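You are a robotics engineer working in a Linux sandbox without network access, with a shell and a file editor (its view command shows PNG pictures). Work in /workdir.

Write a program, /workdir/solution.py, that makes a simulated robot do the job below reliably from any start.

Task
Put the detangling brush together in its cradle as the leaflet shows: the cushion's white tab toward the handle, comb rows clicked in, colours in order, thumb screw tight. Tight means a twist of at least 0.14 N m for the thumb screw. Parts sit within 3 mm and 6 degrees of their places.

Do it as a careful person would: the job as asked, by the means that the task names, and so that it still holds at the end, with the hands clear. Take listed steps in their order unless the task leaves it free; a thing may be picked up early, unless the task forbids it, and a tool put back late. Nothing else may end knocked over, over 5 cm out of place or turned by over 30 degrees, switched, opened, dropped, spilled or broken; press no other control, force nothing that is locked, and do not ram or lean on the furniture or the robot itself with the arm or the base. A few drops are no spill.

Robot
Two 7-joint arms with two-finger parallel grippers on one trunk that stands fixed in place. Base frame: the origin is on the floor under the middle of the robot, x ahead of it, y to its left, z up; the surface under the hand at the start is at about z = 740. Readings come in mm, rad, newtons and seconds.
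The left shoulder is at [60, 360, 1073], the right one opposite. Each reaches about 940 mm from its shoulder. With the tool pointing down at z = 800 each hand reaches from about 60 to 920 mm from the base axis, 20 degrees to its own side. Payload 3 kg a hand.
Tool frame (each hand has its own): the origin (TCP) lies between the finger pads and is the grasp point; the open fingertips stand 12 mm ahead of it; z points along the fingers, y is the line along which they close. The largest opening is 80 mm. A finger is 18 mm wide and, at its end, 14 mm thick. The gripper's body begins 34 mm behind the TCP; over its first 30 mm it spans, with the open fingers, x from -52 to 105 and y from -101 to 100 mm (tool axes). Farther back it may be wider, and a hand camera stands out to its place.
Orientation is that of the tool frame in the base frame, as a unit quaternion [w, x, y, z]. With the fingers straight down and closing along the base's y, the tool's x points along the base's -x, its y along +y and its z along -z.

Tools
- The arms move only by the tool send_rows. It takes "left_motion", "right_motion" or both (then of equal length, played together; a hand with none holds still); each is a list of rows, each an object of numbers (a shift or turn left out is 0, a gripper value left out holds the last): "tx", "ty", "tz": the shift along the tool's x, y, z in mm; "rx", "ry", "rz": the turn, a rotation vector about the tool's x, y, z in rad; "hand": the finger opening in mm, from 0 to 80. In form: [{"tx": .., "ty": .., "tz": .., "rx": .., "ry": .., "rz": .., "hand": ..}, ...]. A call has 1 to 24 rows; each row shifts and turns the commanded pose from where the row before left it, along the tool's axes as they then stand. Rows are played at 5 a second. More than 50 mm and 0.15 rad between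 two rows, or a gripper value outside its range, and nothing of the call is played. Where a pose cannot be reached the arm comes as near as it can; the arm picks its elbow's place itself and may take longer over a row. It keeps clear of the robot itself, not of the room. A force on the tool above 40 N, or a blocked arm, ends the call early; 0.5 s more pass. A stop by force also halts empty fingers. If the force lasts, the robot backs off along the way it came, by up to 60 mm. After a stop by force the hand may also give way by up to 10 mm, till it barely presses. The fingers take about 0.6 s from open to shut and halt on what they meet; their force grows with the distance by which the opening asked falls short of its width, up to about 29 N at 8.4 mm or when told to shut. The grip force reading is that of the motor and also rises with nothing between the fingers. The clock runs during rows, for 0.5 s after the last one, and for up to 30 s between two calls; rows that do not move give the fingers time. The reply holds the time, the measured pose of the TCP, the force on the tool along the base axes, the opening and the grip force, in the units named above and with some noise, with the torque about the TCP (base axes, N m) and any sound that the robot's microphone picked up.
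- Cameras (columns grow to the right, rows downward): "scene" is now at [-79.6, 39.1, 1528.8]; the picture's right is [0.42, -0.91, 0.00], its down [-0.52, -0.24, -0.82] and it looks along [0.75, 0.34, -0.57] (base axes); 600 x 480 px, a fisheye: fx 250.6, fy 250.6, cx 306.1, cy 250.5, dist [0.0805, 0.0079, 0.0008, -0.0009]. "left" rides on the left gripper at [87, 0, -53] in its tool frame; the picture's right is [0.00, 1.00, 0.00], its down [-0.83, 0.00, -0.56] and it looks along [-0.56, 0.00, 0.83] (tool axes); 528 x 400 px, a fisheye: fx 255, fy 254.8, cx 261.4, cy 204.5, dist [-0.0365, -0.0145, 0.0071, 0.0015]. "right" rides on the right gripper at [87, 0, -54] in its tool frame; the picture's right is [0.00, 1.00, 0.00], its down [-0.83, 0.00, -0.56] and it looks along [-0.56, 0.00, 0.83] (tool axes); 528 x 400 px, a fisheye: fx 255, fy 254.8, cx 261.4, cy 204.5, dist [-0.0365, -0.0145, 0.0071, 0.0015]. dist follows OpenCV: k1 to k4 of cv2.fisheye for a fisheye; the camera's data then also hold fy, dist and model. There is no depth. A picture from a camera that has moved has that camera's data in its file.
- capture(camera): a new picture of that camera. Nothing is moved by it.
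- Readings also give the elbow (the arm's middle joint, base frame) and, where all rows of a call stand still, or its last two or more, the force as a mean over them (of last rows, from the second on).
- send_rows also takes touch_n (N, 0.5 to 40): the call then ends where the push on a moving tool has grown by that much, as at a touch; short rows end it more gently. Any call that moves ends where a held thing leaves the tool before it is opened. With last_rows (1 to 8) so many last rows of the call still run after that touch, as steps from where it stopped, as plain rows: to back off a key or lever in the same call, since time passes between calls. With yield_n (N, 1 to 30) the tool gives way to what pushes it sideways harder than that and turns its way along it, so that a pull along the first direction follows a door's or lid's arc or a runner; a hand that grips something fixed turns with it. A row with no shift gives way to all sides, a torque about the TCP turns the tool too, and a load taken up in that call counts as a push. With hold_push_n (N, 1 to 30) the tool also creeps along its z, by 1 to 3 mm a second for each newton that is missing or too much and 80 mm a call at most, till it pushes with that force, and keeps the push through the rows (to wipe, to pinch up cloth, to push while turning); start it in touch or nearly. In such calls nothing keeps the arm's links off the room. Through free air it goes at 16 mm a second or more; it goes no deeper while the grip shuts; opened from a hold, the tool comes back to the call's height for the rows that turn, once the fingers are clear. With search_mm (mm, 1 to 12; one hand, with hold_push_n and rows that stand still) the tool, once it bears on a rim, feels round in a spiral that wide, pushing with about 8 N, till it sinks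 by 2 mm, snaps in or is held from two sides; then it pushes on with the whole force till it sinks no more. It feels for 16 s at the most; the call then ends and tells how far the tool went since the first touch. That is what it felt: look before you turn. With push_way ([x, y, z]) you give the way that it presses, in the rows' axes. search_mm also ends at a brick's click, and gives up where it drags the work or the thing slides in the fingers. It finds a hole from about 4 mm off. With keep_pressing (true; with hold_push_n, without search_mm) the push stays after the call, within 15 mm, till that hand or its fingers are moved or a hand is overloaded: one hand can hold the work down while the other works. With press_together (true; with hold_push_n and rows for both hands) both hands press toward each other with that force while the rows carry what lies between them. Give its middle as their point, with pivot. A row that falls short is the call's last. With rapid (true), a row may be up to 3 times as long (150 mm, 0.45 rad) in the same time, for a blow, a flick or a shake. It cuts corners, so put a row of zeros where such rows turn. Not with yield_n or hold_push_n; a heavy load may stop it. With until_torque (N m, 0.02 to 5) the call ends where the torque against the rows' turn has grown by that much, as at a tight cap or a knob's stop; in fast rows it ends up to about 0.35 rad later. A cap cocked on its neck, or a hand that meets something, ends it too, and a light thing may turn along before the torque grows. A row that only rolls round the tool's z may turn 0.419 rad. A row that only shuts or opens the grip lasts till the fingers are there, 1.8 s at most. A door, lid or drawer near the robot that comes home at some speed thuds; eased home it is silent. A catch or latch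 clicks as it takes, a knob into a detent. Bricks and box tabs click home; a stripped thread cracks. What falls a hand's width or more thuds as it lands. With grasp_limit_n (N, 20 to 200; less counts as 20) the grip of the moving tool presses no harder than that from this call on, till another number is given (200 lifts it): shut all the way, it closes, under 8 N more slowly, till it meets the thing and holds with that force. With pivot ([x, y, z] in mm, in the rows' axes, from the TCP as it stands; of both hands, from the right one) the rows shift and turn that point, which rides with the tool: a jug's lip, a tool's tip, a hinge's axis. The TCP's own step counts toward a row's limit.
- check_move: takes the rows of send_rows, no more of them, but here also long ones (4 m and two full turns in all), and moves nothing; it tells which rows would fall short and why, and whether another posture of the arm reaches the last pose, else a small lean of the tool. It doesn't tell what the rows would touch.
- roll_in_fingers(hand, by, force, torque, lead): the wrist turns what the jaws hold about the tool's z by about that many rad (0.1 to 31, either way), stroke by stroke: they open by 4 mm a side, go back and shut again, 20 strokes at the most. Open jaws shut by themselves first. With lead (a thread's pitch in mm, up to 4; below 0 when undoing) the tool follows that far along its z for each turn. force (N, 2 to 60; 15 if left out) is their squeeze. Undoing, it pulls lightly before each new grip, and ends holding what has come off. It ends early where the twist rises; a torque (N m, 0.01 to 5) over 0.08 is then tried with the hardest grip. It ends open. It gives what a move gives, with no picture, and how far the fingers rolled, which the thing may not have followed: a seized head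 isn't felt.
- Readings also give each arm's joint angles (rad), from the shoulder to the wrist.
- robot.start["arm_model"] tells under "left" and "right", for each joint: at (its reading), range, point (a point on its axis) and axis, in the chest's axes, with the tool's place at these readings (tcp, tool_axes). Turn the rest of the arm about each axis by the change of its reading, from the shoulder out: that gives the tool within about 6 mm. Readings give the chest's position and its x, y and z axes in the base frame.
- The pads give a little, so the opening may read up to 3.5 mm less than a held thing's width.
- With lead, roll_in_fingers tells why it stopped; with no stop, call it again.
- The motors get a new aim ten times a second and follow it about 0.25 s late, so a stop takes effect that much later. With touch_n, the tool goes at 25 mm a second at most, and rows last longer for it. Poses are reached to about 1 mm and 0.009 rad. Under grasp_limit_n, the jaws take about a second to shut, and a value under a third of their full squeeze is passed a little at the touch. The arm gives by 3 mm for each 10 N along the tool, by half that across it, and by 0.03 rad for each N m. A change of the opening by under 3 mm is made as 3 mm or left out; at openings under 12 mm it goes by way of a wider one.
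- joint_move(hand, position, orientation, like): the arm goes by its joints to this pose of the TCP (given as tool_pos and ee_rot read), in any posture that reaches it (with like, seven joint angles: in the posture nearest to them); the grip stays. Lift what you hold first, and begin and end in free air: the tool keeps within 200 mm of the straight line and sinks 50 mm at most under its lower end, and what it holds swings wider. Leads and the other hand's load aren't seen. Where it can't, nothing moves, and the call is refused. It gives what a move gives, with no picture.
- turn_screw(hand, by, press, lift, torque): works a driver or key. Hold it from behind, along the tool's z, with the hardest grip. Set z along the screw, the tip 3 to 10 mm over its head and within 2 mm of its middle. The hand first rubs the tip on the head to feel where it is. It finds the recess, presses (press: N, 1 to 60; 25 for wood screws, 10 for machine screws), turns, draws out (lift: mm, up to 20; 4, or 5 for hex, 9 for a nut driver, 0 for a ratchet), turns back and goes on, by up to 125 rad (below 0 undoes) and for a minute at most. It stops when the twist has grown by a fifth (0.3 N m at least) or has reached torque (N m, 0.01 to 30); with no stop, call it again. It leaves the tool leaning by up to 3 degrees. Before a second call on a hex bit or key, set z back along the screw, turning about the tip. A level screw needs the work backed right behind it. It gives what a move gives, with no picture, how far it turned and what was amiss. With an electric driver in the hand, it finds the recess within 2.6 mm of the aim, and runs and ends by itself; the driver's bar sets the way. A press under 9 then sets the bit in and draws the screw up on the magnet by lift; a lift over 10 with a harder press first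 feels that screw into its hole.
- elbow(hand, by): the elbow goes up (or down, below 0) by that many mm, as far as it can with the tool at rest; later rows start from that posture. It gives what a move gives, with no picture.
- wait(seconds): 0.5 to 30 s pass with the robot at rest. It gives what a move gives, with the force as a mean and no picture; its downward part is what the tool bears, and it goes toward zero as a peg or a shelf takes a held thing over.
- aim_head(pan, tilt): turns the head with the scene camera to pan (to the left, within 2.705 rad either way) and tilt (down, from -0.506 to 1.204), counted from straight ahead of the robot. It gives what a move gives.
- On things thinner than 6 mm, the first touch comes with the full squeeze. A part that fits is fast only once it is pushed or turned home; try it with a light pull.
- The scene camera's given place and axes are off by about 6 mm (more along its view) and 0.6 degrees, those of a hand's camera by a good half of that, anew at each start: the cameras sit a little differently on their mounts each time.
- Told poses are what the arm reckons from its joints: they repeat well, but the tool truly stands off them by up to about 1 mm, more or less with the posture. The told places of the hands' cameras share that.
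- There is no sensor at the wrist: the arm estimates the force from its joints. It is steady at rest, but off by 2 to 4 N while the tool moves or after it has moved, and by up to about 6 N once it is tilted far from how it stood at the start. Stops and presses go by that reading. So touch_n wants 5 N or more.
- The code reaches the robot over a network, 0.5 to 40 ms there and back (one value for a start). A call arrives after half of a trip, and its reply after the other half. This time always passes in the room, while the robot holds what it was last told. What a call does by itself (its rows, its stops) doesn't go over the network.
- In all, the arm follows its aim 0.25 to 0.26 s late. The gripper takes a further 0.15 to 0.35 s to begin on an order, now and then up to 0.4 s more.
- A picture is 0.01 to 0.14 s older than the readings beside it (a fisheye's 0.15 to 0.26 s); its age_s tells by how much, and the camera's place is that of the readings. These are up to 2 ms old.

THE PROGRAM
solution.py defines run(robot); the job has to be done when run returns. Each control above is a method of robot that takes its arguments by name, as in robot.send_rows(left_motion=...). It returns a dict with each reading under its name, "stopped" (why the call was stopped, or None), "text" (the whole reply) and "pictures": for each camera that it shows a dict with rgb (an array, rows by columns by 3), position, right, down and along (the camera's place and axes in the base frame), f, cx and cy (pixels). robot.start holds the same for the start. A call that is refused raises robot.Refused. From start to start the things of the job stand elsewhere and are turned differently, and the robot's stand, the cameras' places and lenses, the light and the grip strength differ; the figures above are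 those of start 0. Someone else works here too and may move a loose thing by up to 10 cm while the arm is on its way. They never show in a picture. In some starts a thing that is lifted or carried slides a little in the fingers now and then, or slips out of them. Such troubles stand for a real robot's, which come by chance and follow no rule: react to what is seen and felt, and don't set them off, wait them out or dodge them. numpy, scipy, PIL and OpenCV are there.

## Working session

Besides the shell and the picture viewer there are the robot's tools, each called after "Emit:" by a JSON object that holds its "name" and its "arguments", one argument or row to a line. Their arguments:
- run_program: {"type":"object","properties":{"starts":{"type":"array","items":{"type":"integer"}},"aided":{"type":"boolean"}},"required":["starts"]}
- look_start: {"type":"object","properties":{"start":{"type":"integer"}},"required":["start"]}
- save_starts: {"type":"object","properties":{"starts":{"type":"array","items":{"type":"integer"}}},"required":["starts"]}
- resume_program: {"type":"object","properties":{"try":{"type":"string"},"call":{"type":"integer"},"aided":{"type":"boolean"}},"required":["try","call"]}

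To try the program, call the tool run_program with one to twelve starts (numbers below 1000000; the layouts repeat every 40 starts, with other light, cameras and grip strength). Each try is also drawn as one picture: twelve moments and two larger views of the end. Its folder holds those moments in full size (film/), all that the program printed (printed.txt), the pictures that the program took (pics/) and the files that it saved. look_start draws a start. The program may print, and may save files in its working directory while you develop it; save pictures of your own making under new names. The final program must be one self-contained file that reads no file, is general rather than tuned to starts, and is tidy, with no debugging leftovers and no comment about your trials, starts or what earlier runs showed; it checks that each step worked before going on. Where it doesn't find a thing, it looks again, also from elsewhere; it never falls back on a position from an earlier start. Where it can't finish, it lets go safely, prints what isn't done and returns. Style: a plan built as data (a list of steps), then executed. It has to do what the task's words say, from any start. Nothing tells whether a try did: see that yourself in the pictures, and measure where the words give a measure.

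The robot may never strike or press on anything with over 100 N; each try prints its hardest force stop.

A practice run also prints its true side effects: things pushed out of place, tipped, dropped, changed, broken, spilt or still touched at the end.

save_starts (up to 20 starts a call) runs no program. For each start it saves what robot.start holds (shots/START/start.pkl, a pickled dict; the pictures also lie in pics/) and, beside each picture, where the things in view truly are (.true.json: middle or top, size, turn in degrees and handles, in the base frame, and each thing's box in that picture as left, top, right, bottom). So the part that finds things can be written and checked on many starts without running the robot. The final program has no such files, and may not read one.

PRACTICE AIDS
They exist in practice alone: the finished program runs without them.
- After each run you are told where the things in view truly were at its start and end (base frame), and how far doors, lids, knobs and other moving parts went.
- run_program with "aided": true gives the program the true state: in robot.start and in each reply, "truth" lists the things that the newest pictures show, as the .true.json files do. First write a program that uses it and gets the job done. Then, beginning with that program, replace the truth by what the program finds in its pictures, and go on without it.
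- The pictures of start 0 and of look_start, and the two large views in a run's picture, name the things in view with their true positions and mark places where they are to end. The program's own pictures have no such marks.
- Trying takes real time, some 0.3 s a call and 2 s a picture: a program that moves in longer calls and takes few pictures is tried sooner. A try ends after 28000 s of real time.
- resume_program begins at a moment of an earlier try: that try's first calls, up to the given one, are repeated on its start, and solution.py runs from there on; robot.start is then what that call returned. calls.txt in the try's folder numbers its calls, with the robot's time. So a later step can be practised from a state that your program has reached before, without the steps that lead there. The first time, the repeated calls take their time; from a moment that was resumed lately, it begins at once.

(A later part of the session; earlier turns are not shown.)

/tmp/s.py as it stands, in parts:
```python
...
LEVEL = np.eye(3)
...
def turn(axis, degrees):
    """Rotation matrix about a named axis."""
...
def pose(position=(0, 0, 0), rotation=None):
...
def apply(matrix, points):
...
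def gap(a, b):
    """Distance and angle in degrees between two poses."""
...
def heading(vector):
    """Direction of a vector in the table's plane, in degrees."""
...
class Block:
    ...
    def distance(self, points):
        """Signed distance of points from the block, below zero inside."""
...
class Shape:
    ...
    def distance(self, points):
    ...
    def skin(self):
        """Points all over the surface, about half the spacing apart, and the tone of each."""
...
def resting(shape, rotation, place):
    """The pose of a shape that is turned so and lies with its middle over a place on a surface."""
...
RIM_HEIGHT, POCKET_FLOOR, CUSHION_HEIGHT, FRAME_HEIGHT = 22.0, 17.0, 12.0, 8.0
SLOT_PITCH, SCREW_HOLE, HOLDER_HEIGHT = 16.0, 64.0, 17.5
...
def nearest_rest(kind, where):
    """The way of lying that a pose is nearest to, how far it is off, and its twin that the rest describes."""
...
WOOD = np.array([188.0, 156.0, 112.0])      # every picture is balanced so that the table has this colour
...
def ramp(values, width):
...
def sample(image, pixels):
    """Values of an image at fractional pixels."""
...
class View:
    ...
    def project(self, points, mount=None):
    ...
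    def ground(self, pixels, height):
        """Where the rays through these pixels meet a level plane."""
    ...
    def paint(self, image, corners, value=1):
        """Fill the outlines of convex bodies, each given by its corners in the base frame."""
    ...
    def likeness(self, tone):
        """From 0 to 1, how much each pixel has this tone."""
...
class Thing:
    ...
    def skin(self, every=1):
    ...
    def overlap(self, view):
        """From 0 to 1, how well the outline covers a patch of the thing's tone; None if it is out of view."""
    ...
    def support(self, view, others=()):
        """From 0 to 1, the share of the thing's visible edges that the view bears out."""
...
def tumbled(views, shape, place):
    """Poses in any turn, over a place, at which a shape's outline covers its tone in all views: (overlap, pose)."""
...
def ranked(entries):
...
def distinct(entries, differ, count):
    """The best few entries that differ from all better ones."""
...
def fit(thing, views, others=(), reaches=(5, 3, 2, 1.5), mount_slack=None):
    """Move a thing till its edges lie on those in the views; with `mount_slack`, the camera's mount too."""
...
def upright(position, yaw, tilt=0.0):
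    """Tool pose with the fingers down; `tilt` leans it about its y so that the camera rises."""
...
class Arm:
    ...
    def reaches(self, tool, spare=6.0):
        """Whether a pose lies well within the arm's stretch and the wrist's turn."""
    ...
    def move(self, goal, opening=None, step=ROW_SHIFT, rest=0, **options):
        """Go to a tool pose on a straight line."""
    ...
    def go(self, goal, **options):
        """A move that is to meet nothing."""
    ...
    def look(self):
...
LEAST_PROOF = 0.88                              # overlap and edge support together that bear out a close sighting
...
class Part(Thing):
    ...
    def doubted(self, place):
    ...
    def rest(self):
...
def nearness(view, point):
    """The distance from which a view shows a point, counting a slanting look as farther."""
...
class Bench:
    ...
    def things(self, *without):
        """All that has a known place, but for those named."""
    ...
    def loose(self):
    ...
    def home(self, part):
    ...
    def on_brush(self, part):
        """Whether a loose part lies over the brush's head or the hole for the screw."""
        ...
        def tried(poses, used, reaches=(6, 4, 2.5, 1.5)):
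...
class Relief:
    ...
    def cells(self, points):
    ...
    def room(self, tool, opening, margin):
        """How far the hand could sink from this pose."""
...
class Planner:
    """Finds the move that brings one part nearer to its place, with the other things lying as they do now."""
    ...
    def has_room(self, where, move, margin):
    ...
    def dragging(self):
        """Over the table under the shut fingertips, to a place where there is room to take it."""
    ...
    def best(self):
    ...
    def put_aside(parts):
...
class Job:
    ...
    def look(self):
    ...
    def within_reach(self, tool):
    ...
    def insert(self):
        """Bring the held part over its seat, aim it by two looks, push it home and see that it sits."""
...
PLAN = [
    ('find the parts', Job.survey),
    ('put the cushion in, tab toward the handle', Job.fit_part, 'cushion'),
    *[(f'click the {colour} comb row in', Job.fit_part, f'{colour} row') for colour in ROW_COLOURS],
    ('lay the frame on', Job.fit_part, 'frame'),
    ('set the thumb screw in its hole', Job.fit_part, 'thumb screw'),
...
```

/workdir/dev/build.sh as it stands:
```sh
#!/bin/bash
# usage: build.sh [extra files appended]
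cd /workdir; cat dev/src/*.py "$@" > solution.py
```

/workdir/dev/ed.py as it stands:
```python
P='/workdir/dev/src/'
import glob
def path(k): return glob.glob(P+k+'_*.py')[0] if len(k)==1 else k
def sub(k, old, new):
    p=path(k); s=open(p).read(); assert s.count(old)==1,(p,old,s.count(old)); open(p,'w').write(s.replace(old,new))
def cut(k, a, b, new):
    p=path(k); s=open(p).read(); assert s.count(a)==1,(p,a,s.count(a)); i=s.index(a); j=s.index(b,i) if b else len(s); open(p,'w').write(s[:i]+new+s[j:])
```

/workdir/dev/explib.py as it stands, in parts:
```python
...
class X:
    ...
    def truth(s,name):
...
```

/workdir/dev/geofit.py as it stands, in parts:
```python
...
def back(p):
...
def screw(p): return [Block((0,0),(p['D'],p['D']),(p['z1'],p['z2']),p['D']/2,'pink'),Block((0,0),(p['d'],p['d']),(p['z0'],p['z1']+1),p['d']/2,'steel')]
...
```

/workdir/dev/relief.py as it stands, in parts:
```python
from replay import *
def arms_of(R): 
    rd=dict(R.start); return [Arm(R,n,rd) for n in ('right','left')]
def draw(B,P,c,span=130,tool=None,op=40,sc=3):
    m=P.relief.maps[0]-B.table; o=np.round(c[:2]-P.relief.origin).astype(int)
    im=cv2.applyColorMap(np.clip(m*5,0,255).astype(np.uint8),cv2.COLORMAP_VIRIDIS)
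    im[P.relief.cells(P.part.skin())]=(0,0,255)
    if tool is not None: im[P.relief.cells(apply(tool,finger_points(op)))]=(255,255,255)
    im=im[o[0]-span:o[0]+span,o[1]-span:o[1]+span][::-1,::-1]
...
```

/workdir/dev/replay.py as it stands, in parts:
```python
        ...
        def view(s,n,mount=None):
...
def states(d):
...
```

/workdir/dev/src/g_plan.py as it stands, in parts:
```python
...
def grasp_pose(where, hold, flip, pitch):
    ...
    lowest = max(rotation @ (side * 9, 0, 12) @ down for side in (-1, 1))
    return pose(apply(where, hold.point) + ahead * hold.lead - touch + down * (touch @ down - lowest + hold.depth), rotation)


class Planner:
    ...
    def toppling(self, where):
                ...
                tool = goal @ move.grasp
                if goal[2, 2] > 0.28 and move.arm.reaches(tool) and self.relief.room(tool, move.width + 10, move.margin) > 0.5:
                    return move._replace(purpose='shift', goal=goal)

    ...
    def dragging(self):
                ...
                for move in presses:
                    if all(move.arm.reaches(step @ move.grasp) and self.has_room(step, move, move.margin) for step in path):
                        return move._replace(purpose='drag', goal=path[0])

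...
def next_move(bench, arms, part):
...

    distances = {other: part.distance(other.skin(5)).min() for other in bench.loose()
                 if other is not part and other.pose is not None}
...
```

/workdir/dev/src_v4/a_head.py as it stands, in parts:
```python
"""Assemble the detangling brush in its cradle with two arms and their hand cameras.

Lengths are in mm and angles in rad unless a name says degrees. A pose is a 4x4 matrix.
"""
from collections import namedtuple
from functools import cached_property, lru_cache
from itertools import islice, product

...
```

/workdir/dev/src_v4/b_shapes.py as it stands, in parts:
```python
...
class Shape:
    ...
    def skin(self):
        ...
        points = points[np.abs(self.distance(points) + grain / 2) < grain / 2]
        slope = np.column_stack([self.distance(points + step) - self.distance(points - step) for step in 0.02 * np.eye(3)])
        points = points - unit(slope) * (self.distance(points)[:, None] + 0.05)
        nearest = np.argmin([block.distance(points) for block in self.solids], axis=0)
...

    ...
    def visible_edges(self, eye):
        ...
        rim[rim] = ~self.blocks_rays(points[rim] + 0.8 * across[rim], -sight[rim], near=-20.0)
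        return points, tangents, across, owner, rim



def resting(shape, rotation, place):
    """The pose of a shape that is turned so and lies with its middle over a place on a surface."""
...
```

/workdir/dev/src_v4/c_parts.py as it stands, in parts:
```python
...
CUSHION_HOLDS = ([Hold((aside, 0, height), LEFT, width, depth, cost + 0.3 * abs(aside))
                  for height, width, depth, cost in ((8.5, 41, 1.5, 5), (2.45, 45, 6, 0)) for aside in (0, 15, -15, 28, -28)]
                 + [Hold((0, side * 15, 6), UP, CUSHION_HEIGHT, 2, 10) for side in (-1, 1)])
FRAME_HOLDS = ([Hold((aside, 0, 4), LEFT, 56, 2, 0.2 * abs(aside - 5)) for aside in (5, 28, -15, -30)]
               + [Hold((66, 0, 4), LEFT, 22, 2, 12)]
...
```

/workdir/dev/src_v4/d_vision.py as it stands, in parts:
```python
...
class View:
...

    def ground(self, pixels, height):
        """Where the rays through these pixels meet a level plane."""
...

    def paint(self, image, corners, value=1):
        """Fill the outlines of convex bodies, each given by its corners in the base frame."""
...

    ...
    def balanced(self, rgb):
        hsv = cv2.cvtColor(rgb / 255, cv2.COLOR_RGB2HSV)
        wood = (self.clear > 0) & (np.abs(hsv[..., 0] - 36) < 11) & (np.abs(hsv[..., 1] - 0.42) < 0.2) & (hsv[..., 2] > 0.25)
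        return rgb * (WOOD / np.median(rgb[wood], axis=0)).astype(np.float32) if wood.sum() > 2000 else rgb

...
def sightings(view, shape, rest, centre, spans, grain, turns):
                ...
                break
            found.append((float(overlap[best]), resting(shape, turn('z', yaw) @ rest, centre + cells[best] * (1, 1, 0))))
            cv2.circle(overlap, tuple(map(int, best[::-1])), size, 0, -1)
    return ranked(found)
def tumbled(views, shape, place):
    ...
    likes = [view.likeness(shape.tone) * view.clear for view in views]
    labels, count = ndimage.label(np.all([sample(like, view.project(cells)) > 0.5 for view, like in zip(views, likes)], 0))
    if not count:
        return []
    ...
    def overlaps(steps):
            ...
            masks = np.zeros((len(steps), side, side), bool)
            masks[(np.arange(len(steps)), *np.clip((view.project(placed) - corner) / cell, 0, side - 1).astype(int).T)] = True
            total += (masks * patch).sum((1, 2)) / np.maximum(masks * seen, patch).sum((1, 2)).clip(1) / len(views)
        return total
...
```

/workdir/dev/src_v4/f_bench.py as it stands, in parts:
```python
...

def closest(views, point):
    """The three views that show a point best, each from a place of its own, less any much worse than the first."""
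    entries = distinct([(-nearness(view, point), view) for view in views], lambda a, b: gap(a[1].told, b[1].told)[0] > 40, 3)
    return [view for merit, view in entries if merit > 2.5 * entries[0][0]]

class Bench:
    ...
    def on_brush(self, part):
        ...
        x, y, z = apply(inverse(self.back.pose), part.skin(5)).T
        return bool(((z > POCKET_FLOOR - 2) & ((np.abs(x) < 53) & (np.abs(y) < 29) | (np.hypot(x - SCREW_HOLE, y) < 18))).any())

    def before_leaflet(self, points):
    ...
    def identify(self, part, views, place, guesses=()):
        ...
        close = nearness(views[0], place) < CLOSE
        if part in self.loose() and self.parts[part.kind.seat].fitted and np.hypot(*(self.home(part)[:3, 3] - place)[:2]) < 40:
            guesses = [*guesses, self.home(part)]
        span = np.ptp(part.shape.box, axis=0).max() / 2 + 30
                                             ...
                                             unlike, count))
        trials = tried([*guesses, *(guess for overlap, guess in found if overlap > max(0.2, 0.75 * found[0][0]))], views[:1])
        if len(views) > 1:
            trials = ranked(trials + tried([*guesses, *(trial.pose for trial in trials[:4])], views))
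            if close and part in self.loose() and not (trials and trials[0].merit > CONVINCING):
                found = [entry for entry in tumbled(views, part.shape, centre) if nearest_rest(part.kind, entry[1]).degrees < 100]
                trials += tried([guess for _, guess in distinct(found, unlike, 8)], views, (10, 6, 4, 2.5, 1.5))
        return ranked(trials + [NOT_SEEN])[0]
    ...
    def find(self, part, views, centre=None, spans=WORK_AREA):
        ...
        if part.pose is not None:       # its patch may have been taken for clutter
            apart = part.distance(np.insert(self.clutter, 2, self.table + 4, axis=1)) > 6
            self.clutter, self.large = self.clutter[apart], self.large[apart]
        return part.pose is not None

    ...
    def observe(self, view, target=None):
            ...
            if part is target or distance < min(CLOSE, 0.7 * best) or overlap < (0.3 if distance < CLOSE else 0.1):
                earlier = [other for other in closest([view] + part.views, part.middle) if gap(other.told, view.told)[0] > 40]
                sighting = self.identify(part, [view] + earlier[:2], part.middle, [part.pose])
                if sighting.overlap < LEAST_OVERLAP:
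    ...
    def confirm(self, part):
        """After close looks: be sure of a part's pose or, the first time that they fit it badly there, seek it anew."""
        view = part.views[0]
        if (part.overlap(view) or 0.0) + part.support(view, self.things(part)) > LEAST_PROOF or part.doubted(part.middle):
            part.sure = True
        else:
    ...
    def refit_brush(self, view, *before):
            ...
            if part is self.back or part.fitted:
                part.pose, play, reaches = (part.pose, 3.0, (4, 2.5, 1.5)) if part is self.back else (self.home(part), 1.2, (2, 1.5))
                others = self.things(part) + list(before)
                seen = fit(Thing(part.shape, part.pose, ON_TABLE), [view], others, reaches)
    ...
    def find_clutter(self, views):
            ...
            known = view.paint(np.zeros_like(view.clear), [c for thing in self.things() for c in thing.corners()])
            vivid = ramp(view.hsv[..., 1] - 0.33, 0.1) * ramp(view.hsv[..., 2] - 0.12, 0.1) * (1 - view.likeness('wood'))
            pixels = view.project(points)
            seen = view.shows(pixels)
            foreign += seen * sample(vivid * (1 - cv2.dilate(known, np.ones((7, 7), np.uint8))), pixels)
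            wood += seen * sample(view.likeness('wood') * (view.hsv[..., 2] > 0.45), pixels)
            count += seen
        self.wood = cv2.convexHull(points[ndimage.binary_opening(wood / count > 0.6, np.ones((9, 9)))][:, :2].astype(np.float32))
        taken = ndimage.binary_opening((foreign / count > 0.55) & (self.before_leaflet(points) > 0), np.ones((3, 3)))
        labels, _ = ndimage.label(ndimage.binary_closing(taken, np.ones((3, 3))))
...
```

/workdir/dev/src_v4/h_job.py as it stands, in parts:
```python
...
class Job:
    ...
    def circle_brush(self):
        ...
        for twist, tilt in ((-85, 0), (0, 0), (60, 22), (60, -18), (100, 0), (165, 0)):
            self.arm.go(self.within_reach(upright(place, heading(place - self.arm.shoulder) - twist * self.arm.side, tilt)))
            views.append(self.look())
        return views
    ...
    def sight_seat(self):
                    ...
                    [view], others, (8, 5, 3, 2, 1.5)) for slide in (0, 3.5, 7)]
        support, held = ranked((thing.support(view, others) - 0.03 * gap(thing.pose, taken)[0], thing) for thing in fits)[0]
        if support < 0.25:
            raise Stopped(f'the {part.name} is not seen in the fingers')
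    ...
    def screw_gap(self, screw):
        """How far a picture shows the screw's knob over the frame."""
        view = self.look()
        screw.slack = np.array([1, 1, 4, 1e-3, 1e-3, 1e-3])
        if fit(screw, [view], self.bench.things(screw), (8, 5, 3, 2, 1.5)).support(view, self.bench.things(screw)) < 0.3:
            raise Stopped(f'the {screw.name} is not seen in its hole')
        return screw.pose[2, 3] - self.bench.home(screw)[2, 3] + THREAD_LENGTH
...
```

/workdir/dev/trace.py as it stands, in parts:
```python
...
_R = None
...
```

```bash
cd /workdir && cat > /tmp/e3.py <<'E'
from ed import *
sub('a','''"""Assemble the detangling brush in its cradle with two arms and their hand cameras.

Lengths''','''"""Assemble the detangling brush in its cradle with two arms and their hand cameras.

Block models of the kit are fitted to the cameras' pictures. For each part a planner picks the next move (put it
into its seat, tip it upright, or make room for it), and the part is looked at again before every move.
PLAN, at the end of the file, lists the steps of the job.

Lengths''')
sub('b','''        slope = np.column_stack([self.distance(points + step) - self.distance(points - step) for step in 0.02 * np.eye(3)])
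''','''        slope = np.column_stack([self.distance(points + step) - self.distance(points - step) for step in 0.02 * LEVEL])
''')
sub('b','''        return points, tangents, across, owner, rim



def''','''        return points, tangents, across, owner, rim


def''')
sub('c','''                  for height, width, depth, cost in ((8.5, 41, 1.5, 5), (2.45, 45, 6, 0)) for aside in (0, 15, -15, 28, -28)]
''','''                  for height, width, depth, cost in ((8.5, 41, 1.5, 5), (2.45, 45, 6, 0))
                  for aside in (0, 15, -15, 28, -28)]
''')
cut('d','    def ground(self','    def paint(self','')
cut('d','''        hsv = cv2.cvtColor(rgb / 255, cv2.COLOR_RGB2HSV)
''','''        return rgb * (WOOD''','''        h, s, v = cv2.split(cv2.cvtColor(rgb / 255, cv2.COLOR_RGB2HSV))
        wood = (self.clear > 0) & (np.abs(h - 36) < 11) & (np.abs(s - 0.42) < 0.2) & (v > 0.25)
''')
sub('d','''            found.append((float(overlap[best]), resting(shape, turn('z', yaw) @ rest, centre + cells[best] * (1, 1, 0))))
''','''            place = centre + cells[best] * (1, 1, 0)
            found.append((float(overlap[best]), resting(shape, turn('z', yaw) @ rest, place)))
''')
sub('d','''    labels, count = ndimage.label(np.all([sample(like, view.project(cells)) > 0.5 for view, like in zip(views, likes)], 0))
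''','''    filled = np.all([sample(like, view.project(cells)) > 0.5 for view, like in zip(views, likes)], 0)
    labels, count = ndimage.label(filled)
''')
sub('d','''            masks[(np.arange(len(steps)), *np.clip((view.project(placed) - corner) / cell, 0, side - 1).astype(int).T)] = True
''','''            spots = np.clip((view.project(placed) - corner) / cell, 0, side - 1).astype(int)
            masks[(np.arange(len(steps)), *spots.T)] = True
''')
sub('f','''    entries = distinct([(-nearness(view, point), view) for view in views], lambda a, b: gap(a[1].told, b[1].told)[0] > 40, 3)
''','''    entries = distinct([(-nearness(view, point), view) for view in views], lambda a, b: apart(a[1], b[1]), 3)
''')
sub('f','''def closest(views, point):''','''def apart(view, other):
    return gap(view.told, other.told)[0] > 40


def closest(views, point):''')
sub('f','''            apart = part.distance(np.insert(self.clutter, 2, self.table + 4, axis=1)) > 6
            self.clutter, self.large = self.clutter[apart], self.large[apart]
''','''            beside = part.distance(np.insert(self.clutter, 2, self.table + 4, axis=1)) > 6
            self.clutter, self.large = self.clutter[beside], self.large[beside]
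''')
sub('f','''        return bool(((z > POCKET_FLOOR - 2) & ((np.abs(x) < 53) & (np.abs(y) < 29) | (np.hypot(x - SCREW_HOLE, y) < 18))).any())
''','''        over = (np.abs(x) < 53) & (np.abs(y) < 29) | (np.hypot(x - SCREW_HOLE, y) < 18)
        return bool((over & (z > POCKET_FLOOR - 2)).any())
''')
sub('f','''        if part in self.loose() and self.parts[part.kind.seat].fitted and np.hypot(*(self.home(part)[:3, 3] - place)[:2]) < 40:
''','''        if (part in self.loose() and self.parts[part.kind.seat].fitted
                and np.hypot(*(self.home(part)[:3, 3] - place)[:2]) < 40):
''')
sub('f','''        trials = tried([*guesses, *(guess for overlap, guess in found if overlap > max(0.2, 0.75 * found[0][0]))], views[:1])
''','''        likely = [guess for overlap, guess in found if overlap > max(0.2, 0.75 * found[0][0])]
        trials = tried([*guesses, *likely], views[:1])
''')
sub('f','''                found = [entry for entry in tumbled(views, part.shape, centre) if nearest_rest(part.kind, entry[1]).degrees < 100]
''','''                found = [(overlap, guess) for overlap, guess in tumbled(views, part.shape, centre)
                         if nearest_rest(part.kind, guess).degrees < 100]
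''')
sub('f','''                earlier = [other for other in closest([view] + part.views, part.middle) if gap(other.told, view.told)[0] > 40]
''','''                earlier = [other for other in closest([view] + part.views, part.middle) if apart(other, view)]
''')
sub('f','''        view = part.views[0]
        if (part.overlap(view) or 0.0) + part.support(view, self.things(part)) > LEAST_PROOF or part.doubted(part.middle):
''','''        proof = (part.overlap(part.views[0]) or 0.0) + part.support(part.views[0], self.things(part))
        if proof > LEAST_PROOF or part.doubted(part.middle):
''')
sub('f','''                part.pose, play, reaches = (part.pose, 3.0, (4, 2.5, 1.5)) if part is self.back else (self.home(part), 1.2, (2, 1.5))
''','''                play, reaches = (1.2, (2, 1.5)) if part.fitted else (3.0, (4, 2.5, 1.5))
                part.pose = self.home(part) if part.fitted else part.pose
''')
sub('f','''            vivid = ramp(view.hsv[..., 1] - 0.33, 0.1) * ramp(view.hsv[..., 2] - 0.12, 0.1) * (1 - view.likeness('wood'))
''','''            _, saturation, value = cv2.split(view.hsv)
            vivid = ramp(saturation - 0.33, 0.1) * ramp(value - 0.12, 0.1) * (1 - view.likeness('wood'))
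''')
sub('f',"(view.hsv[..., 2] > 0.45), pixels)","(value > 0.45), pixels)")
sub('f','''        self.wood = cv2.convexHull(points[ndimage.binary_opening(wood / count > 0.6, np.ones((9, 9)))][:, :2].astype(np.float32))
''','''        top = ndimage.binary_opening(wood / count > 0.6, np.ones((9, 9)))
        self.wood = cv2.convexHull(points[top][:, :2].astype(np.float32))
''')
sub('g','''    return pose(apply(where, hold.point) + ahead * hold.lead - touch + down * (touch @ down - lowest + hold.depth), rotation)
''','''    sink = touch @ down - lowest + hold.depth
    return pose(apply(where, hold.point) + ahead * hold.lead - touch + down * sink, rotation)
''')
sub('g','''                if goal[2, 2] > 0.28 and move.arm.reaches(tool) and self.relief.room(tool, move.width + 10, move.margin) > 0.5:
''','''                if (goal[2, 2] > 0.28 and move.arm.reaches(tool)
                        and self.relief.room(tool, move.width + 10, move.margin) > 0.5):
''')
sub('g','''                    if all(move.arm.reaches(step @ move.grasp) and self.has_room(step, move, move.margin) for step in path):
''','''                    if all(move.arm.reaches(at @ move.grasp) and self.has_room(at, move, move.margin) for at in path):
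''')
cut('g','''    distances = {other: part.distance''',None,'''    def within(distance):
        return [other for other in sorted(distances, key=distances.get) if distances[other] < distance]

    distances = {other: part.distance(other.skin(5)).min() for other in bench.loose()
                 if other is not part and other.pose is not None}
    leaning = [other for other in within(1) if other.rest.degrees > 5]
    planner = Planner(bench, arms, part)
    return (put_aside(other for other in within(np.inf) if other in leaning or bench.on_brush(other))
            or planner.best()
            or put_aside(other for other in within(60) if Planner(bench, arms, part, other).best())
            or planner.dragging()
            or put_aside(within(120)))
''')
sub('h','''            self.arm.go(self.within_reach(upright(place, heading(place - self.arm.shoulder) - twist * self.arm.side, tilt)))
''','''            yaw = heading(place - self.arm.shoulder) - twist * self.arm.side
            self.arm.go(self.within_reach(upright(place, yaw, tilt)))
''')
sub('h','''        support, held = ranked((thing.support(view, others) - 0.03 * gap(thing.pose, taken)[0], thing) for thing in fits)[0]
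''','''        support, held = ranked((seen.support(view, others) - 0.03 * gap(seen.pose, taken)[0], seen) for seen in fits)[0]
''')
sub('h','''        view = self.look()
        screw.slack = np.array([1, 1, 4, 1e-3, 1e-3, 1e-3])
        if fit(screw, [view], self.bench.things(screw), (8, 5, 3, 2, 1.5)).support(view, self.bench.things(screw)) < 0.3:
''','''        view, others = self.look(), self.bench.things(screw)
        screw.slack = np.array([1, 1, 4, 1e-3, 1e-3, 1e-3])
        if fit(screw, [view], others, (8, 5, 3, 2, 1.5)).support(view, others) < 0.3:
''')
E
./py /tmp/e3.py; awk 'length>120 {print FILENAME":"FNR": "$0}' dev/src/*.py; grep -n "apart" dev/src/*.py; cat dev/stress.py
```

```text
dev/src/b_shapes.py:123:        """Points all over the surface, about half the spacing apart, and the tone of each."""
dev/src/f_bench.py:50:def apart(view, other):
dev/src/f_bench.py:56:    entries = distinct([(-nearness(view, point), view) for view in views], lambda a, b: apart(a[1], b[1]), 3)
dev/src/f_bench.py:208:                earlier = [other for other in closest([view] + part.views, part.middle) if apart(other, view)]

# ======== dev stress: drop parts over the brush ========
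_rng = None; _dropped = set()
_insert = Job.insert
def _insert2(j):
    global _rng
    if _rng is None: _rng = np.random.default_rng(int(abs(j.robot.start['right_tool_pos'][0] * 977 + j.arms[0].mount[0] * 1e4)) + STRESS_SEED)
    name = j.held.part.name
    if name not in _dropped and _rng.random() < STRESS.get(name, STRESS['row']):
        _dropped.add(name)
        off = np.array([_rng.uniform(-35, 8), _rng.uniform(-25, 25), 0]) * _rng.choice([0.15, 1, 1])
        j.travel(shifted(j.held.goal @ j.held.grasp, off + UP * _rng.uniform(42, 50)))
        j.arm.grip(j.held.width + 10); j.arm.send(REST * 3); j.arm.move(shifted(j.arm.aim, UP * 20)); j.arm.grip(0)
        raise Stopped(f'DROPPED at {off.round()}')
    _dropped.add(name)
    _insert(j)
Job.insert = _insert2
STRESS_SEED = 0
STRESS = {'cushion': 0.6, 'row': 0.4, 'frame': 0.7, 'thumb screw': 0.7}
```

```bash
cd /workdir && cat > dev/twist.py <<'E'

# ======== dev: measure the twist after tightening ========
_tighten = Job.tighten
def _tighten2(j, name):
    _tighten(j, name)
    screw, yaw = j.bench.parts[name], heading(j.bench.back.pose[:3, 0]) + 180 + STROKE / 2 - 10
    seated = upright(j.bench.home(screw)[:3, 3] + UP * (16 - THREAD_LENGTH), yaw)
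    arm = j.arm
    def sweep(label):
        T, Y = [], []
        for k in range(24):
            arm.call('send_rows', **{arm.name + '_motion': [{'rz': float(np.radians(1.5))}] + REST})
            T.append(arm.readings[arm.name + '_ft_torque'][2]); Y.append(_R.truth.get('thumb screw', {}).get('yaw'))
        print('   TWIST', label, T, Y)
    for grip in (33, 0, 33):
        arm.go(seated, step=3, opening=33); arm.go(seated)
        arm.grip(grip); arm.send(REST * 3)
        sweep(grip)
        arm.grip(33)
    arm.go(shifted(seated, UP * 30))
for i, st in enumerate(PLAN):
    if st[1] is _tighten: PLAN[i] = (st[0], _tighten2, *st[2:])
E
dev/build.sh dev/trace.py dev/twist.py && python3 -c "exec(open('solution.py').read()); print([s[1].__name__ for s in PLAN])" && cat > /tmp/t5.py <<'E'
from relief import *
R,S=states('runs/026_start49'); arms=arms_of(R)
for n in sorted(S)[16::12]:
    B=bench_at(R,S,n)
    for p in B.loose()[:1]:
        if p.pose is not None:
            m=next_move(B,arms,p); print(n,p.name,m and (m.purpose,m.part.name,m.margin))
            B.observe(view_at(R,S,n),p); B.refit_brush(view_at(R,S,n))
            if p.pose is not None: B.confirm(p)
B.find_clutter([view_at(R,S,n) for n in sorted(S)[:16]]); print(len(B.clutter))
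E
./py /tmp/t5.py
```

```text
138 red row ('tip', 'red row', 5.0)
245 orange row ('fit', 'orange row', 5.0)
335 green row ('tip', 'green row', 5.0)
434 blue row ('fit', 'blue row', 5.0)
3254
```

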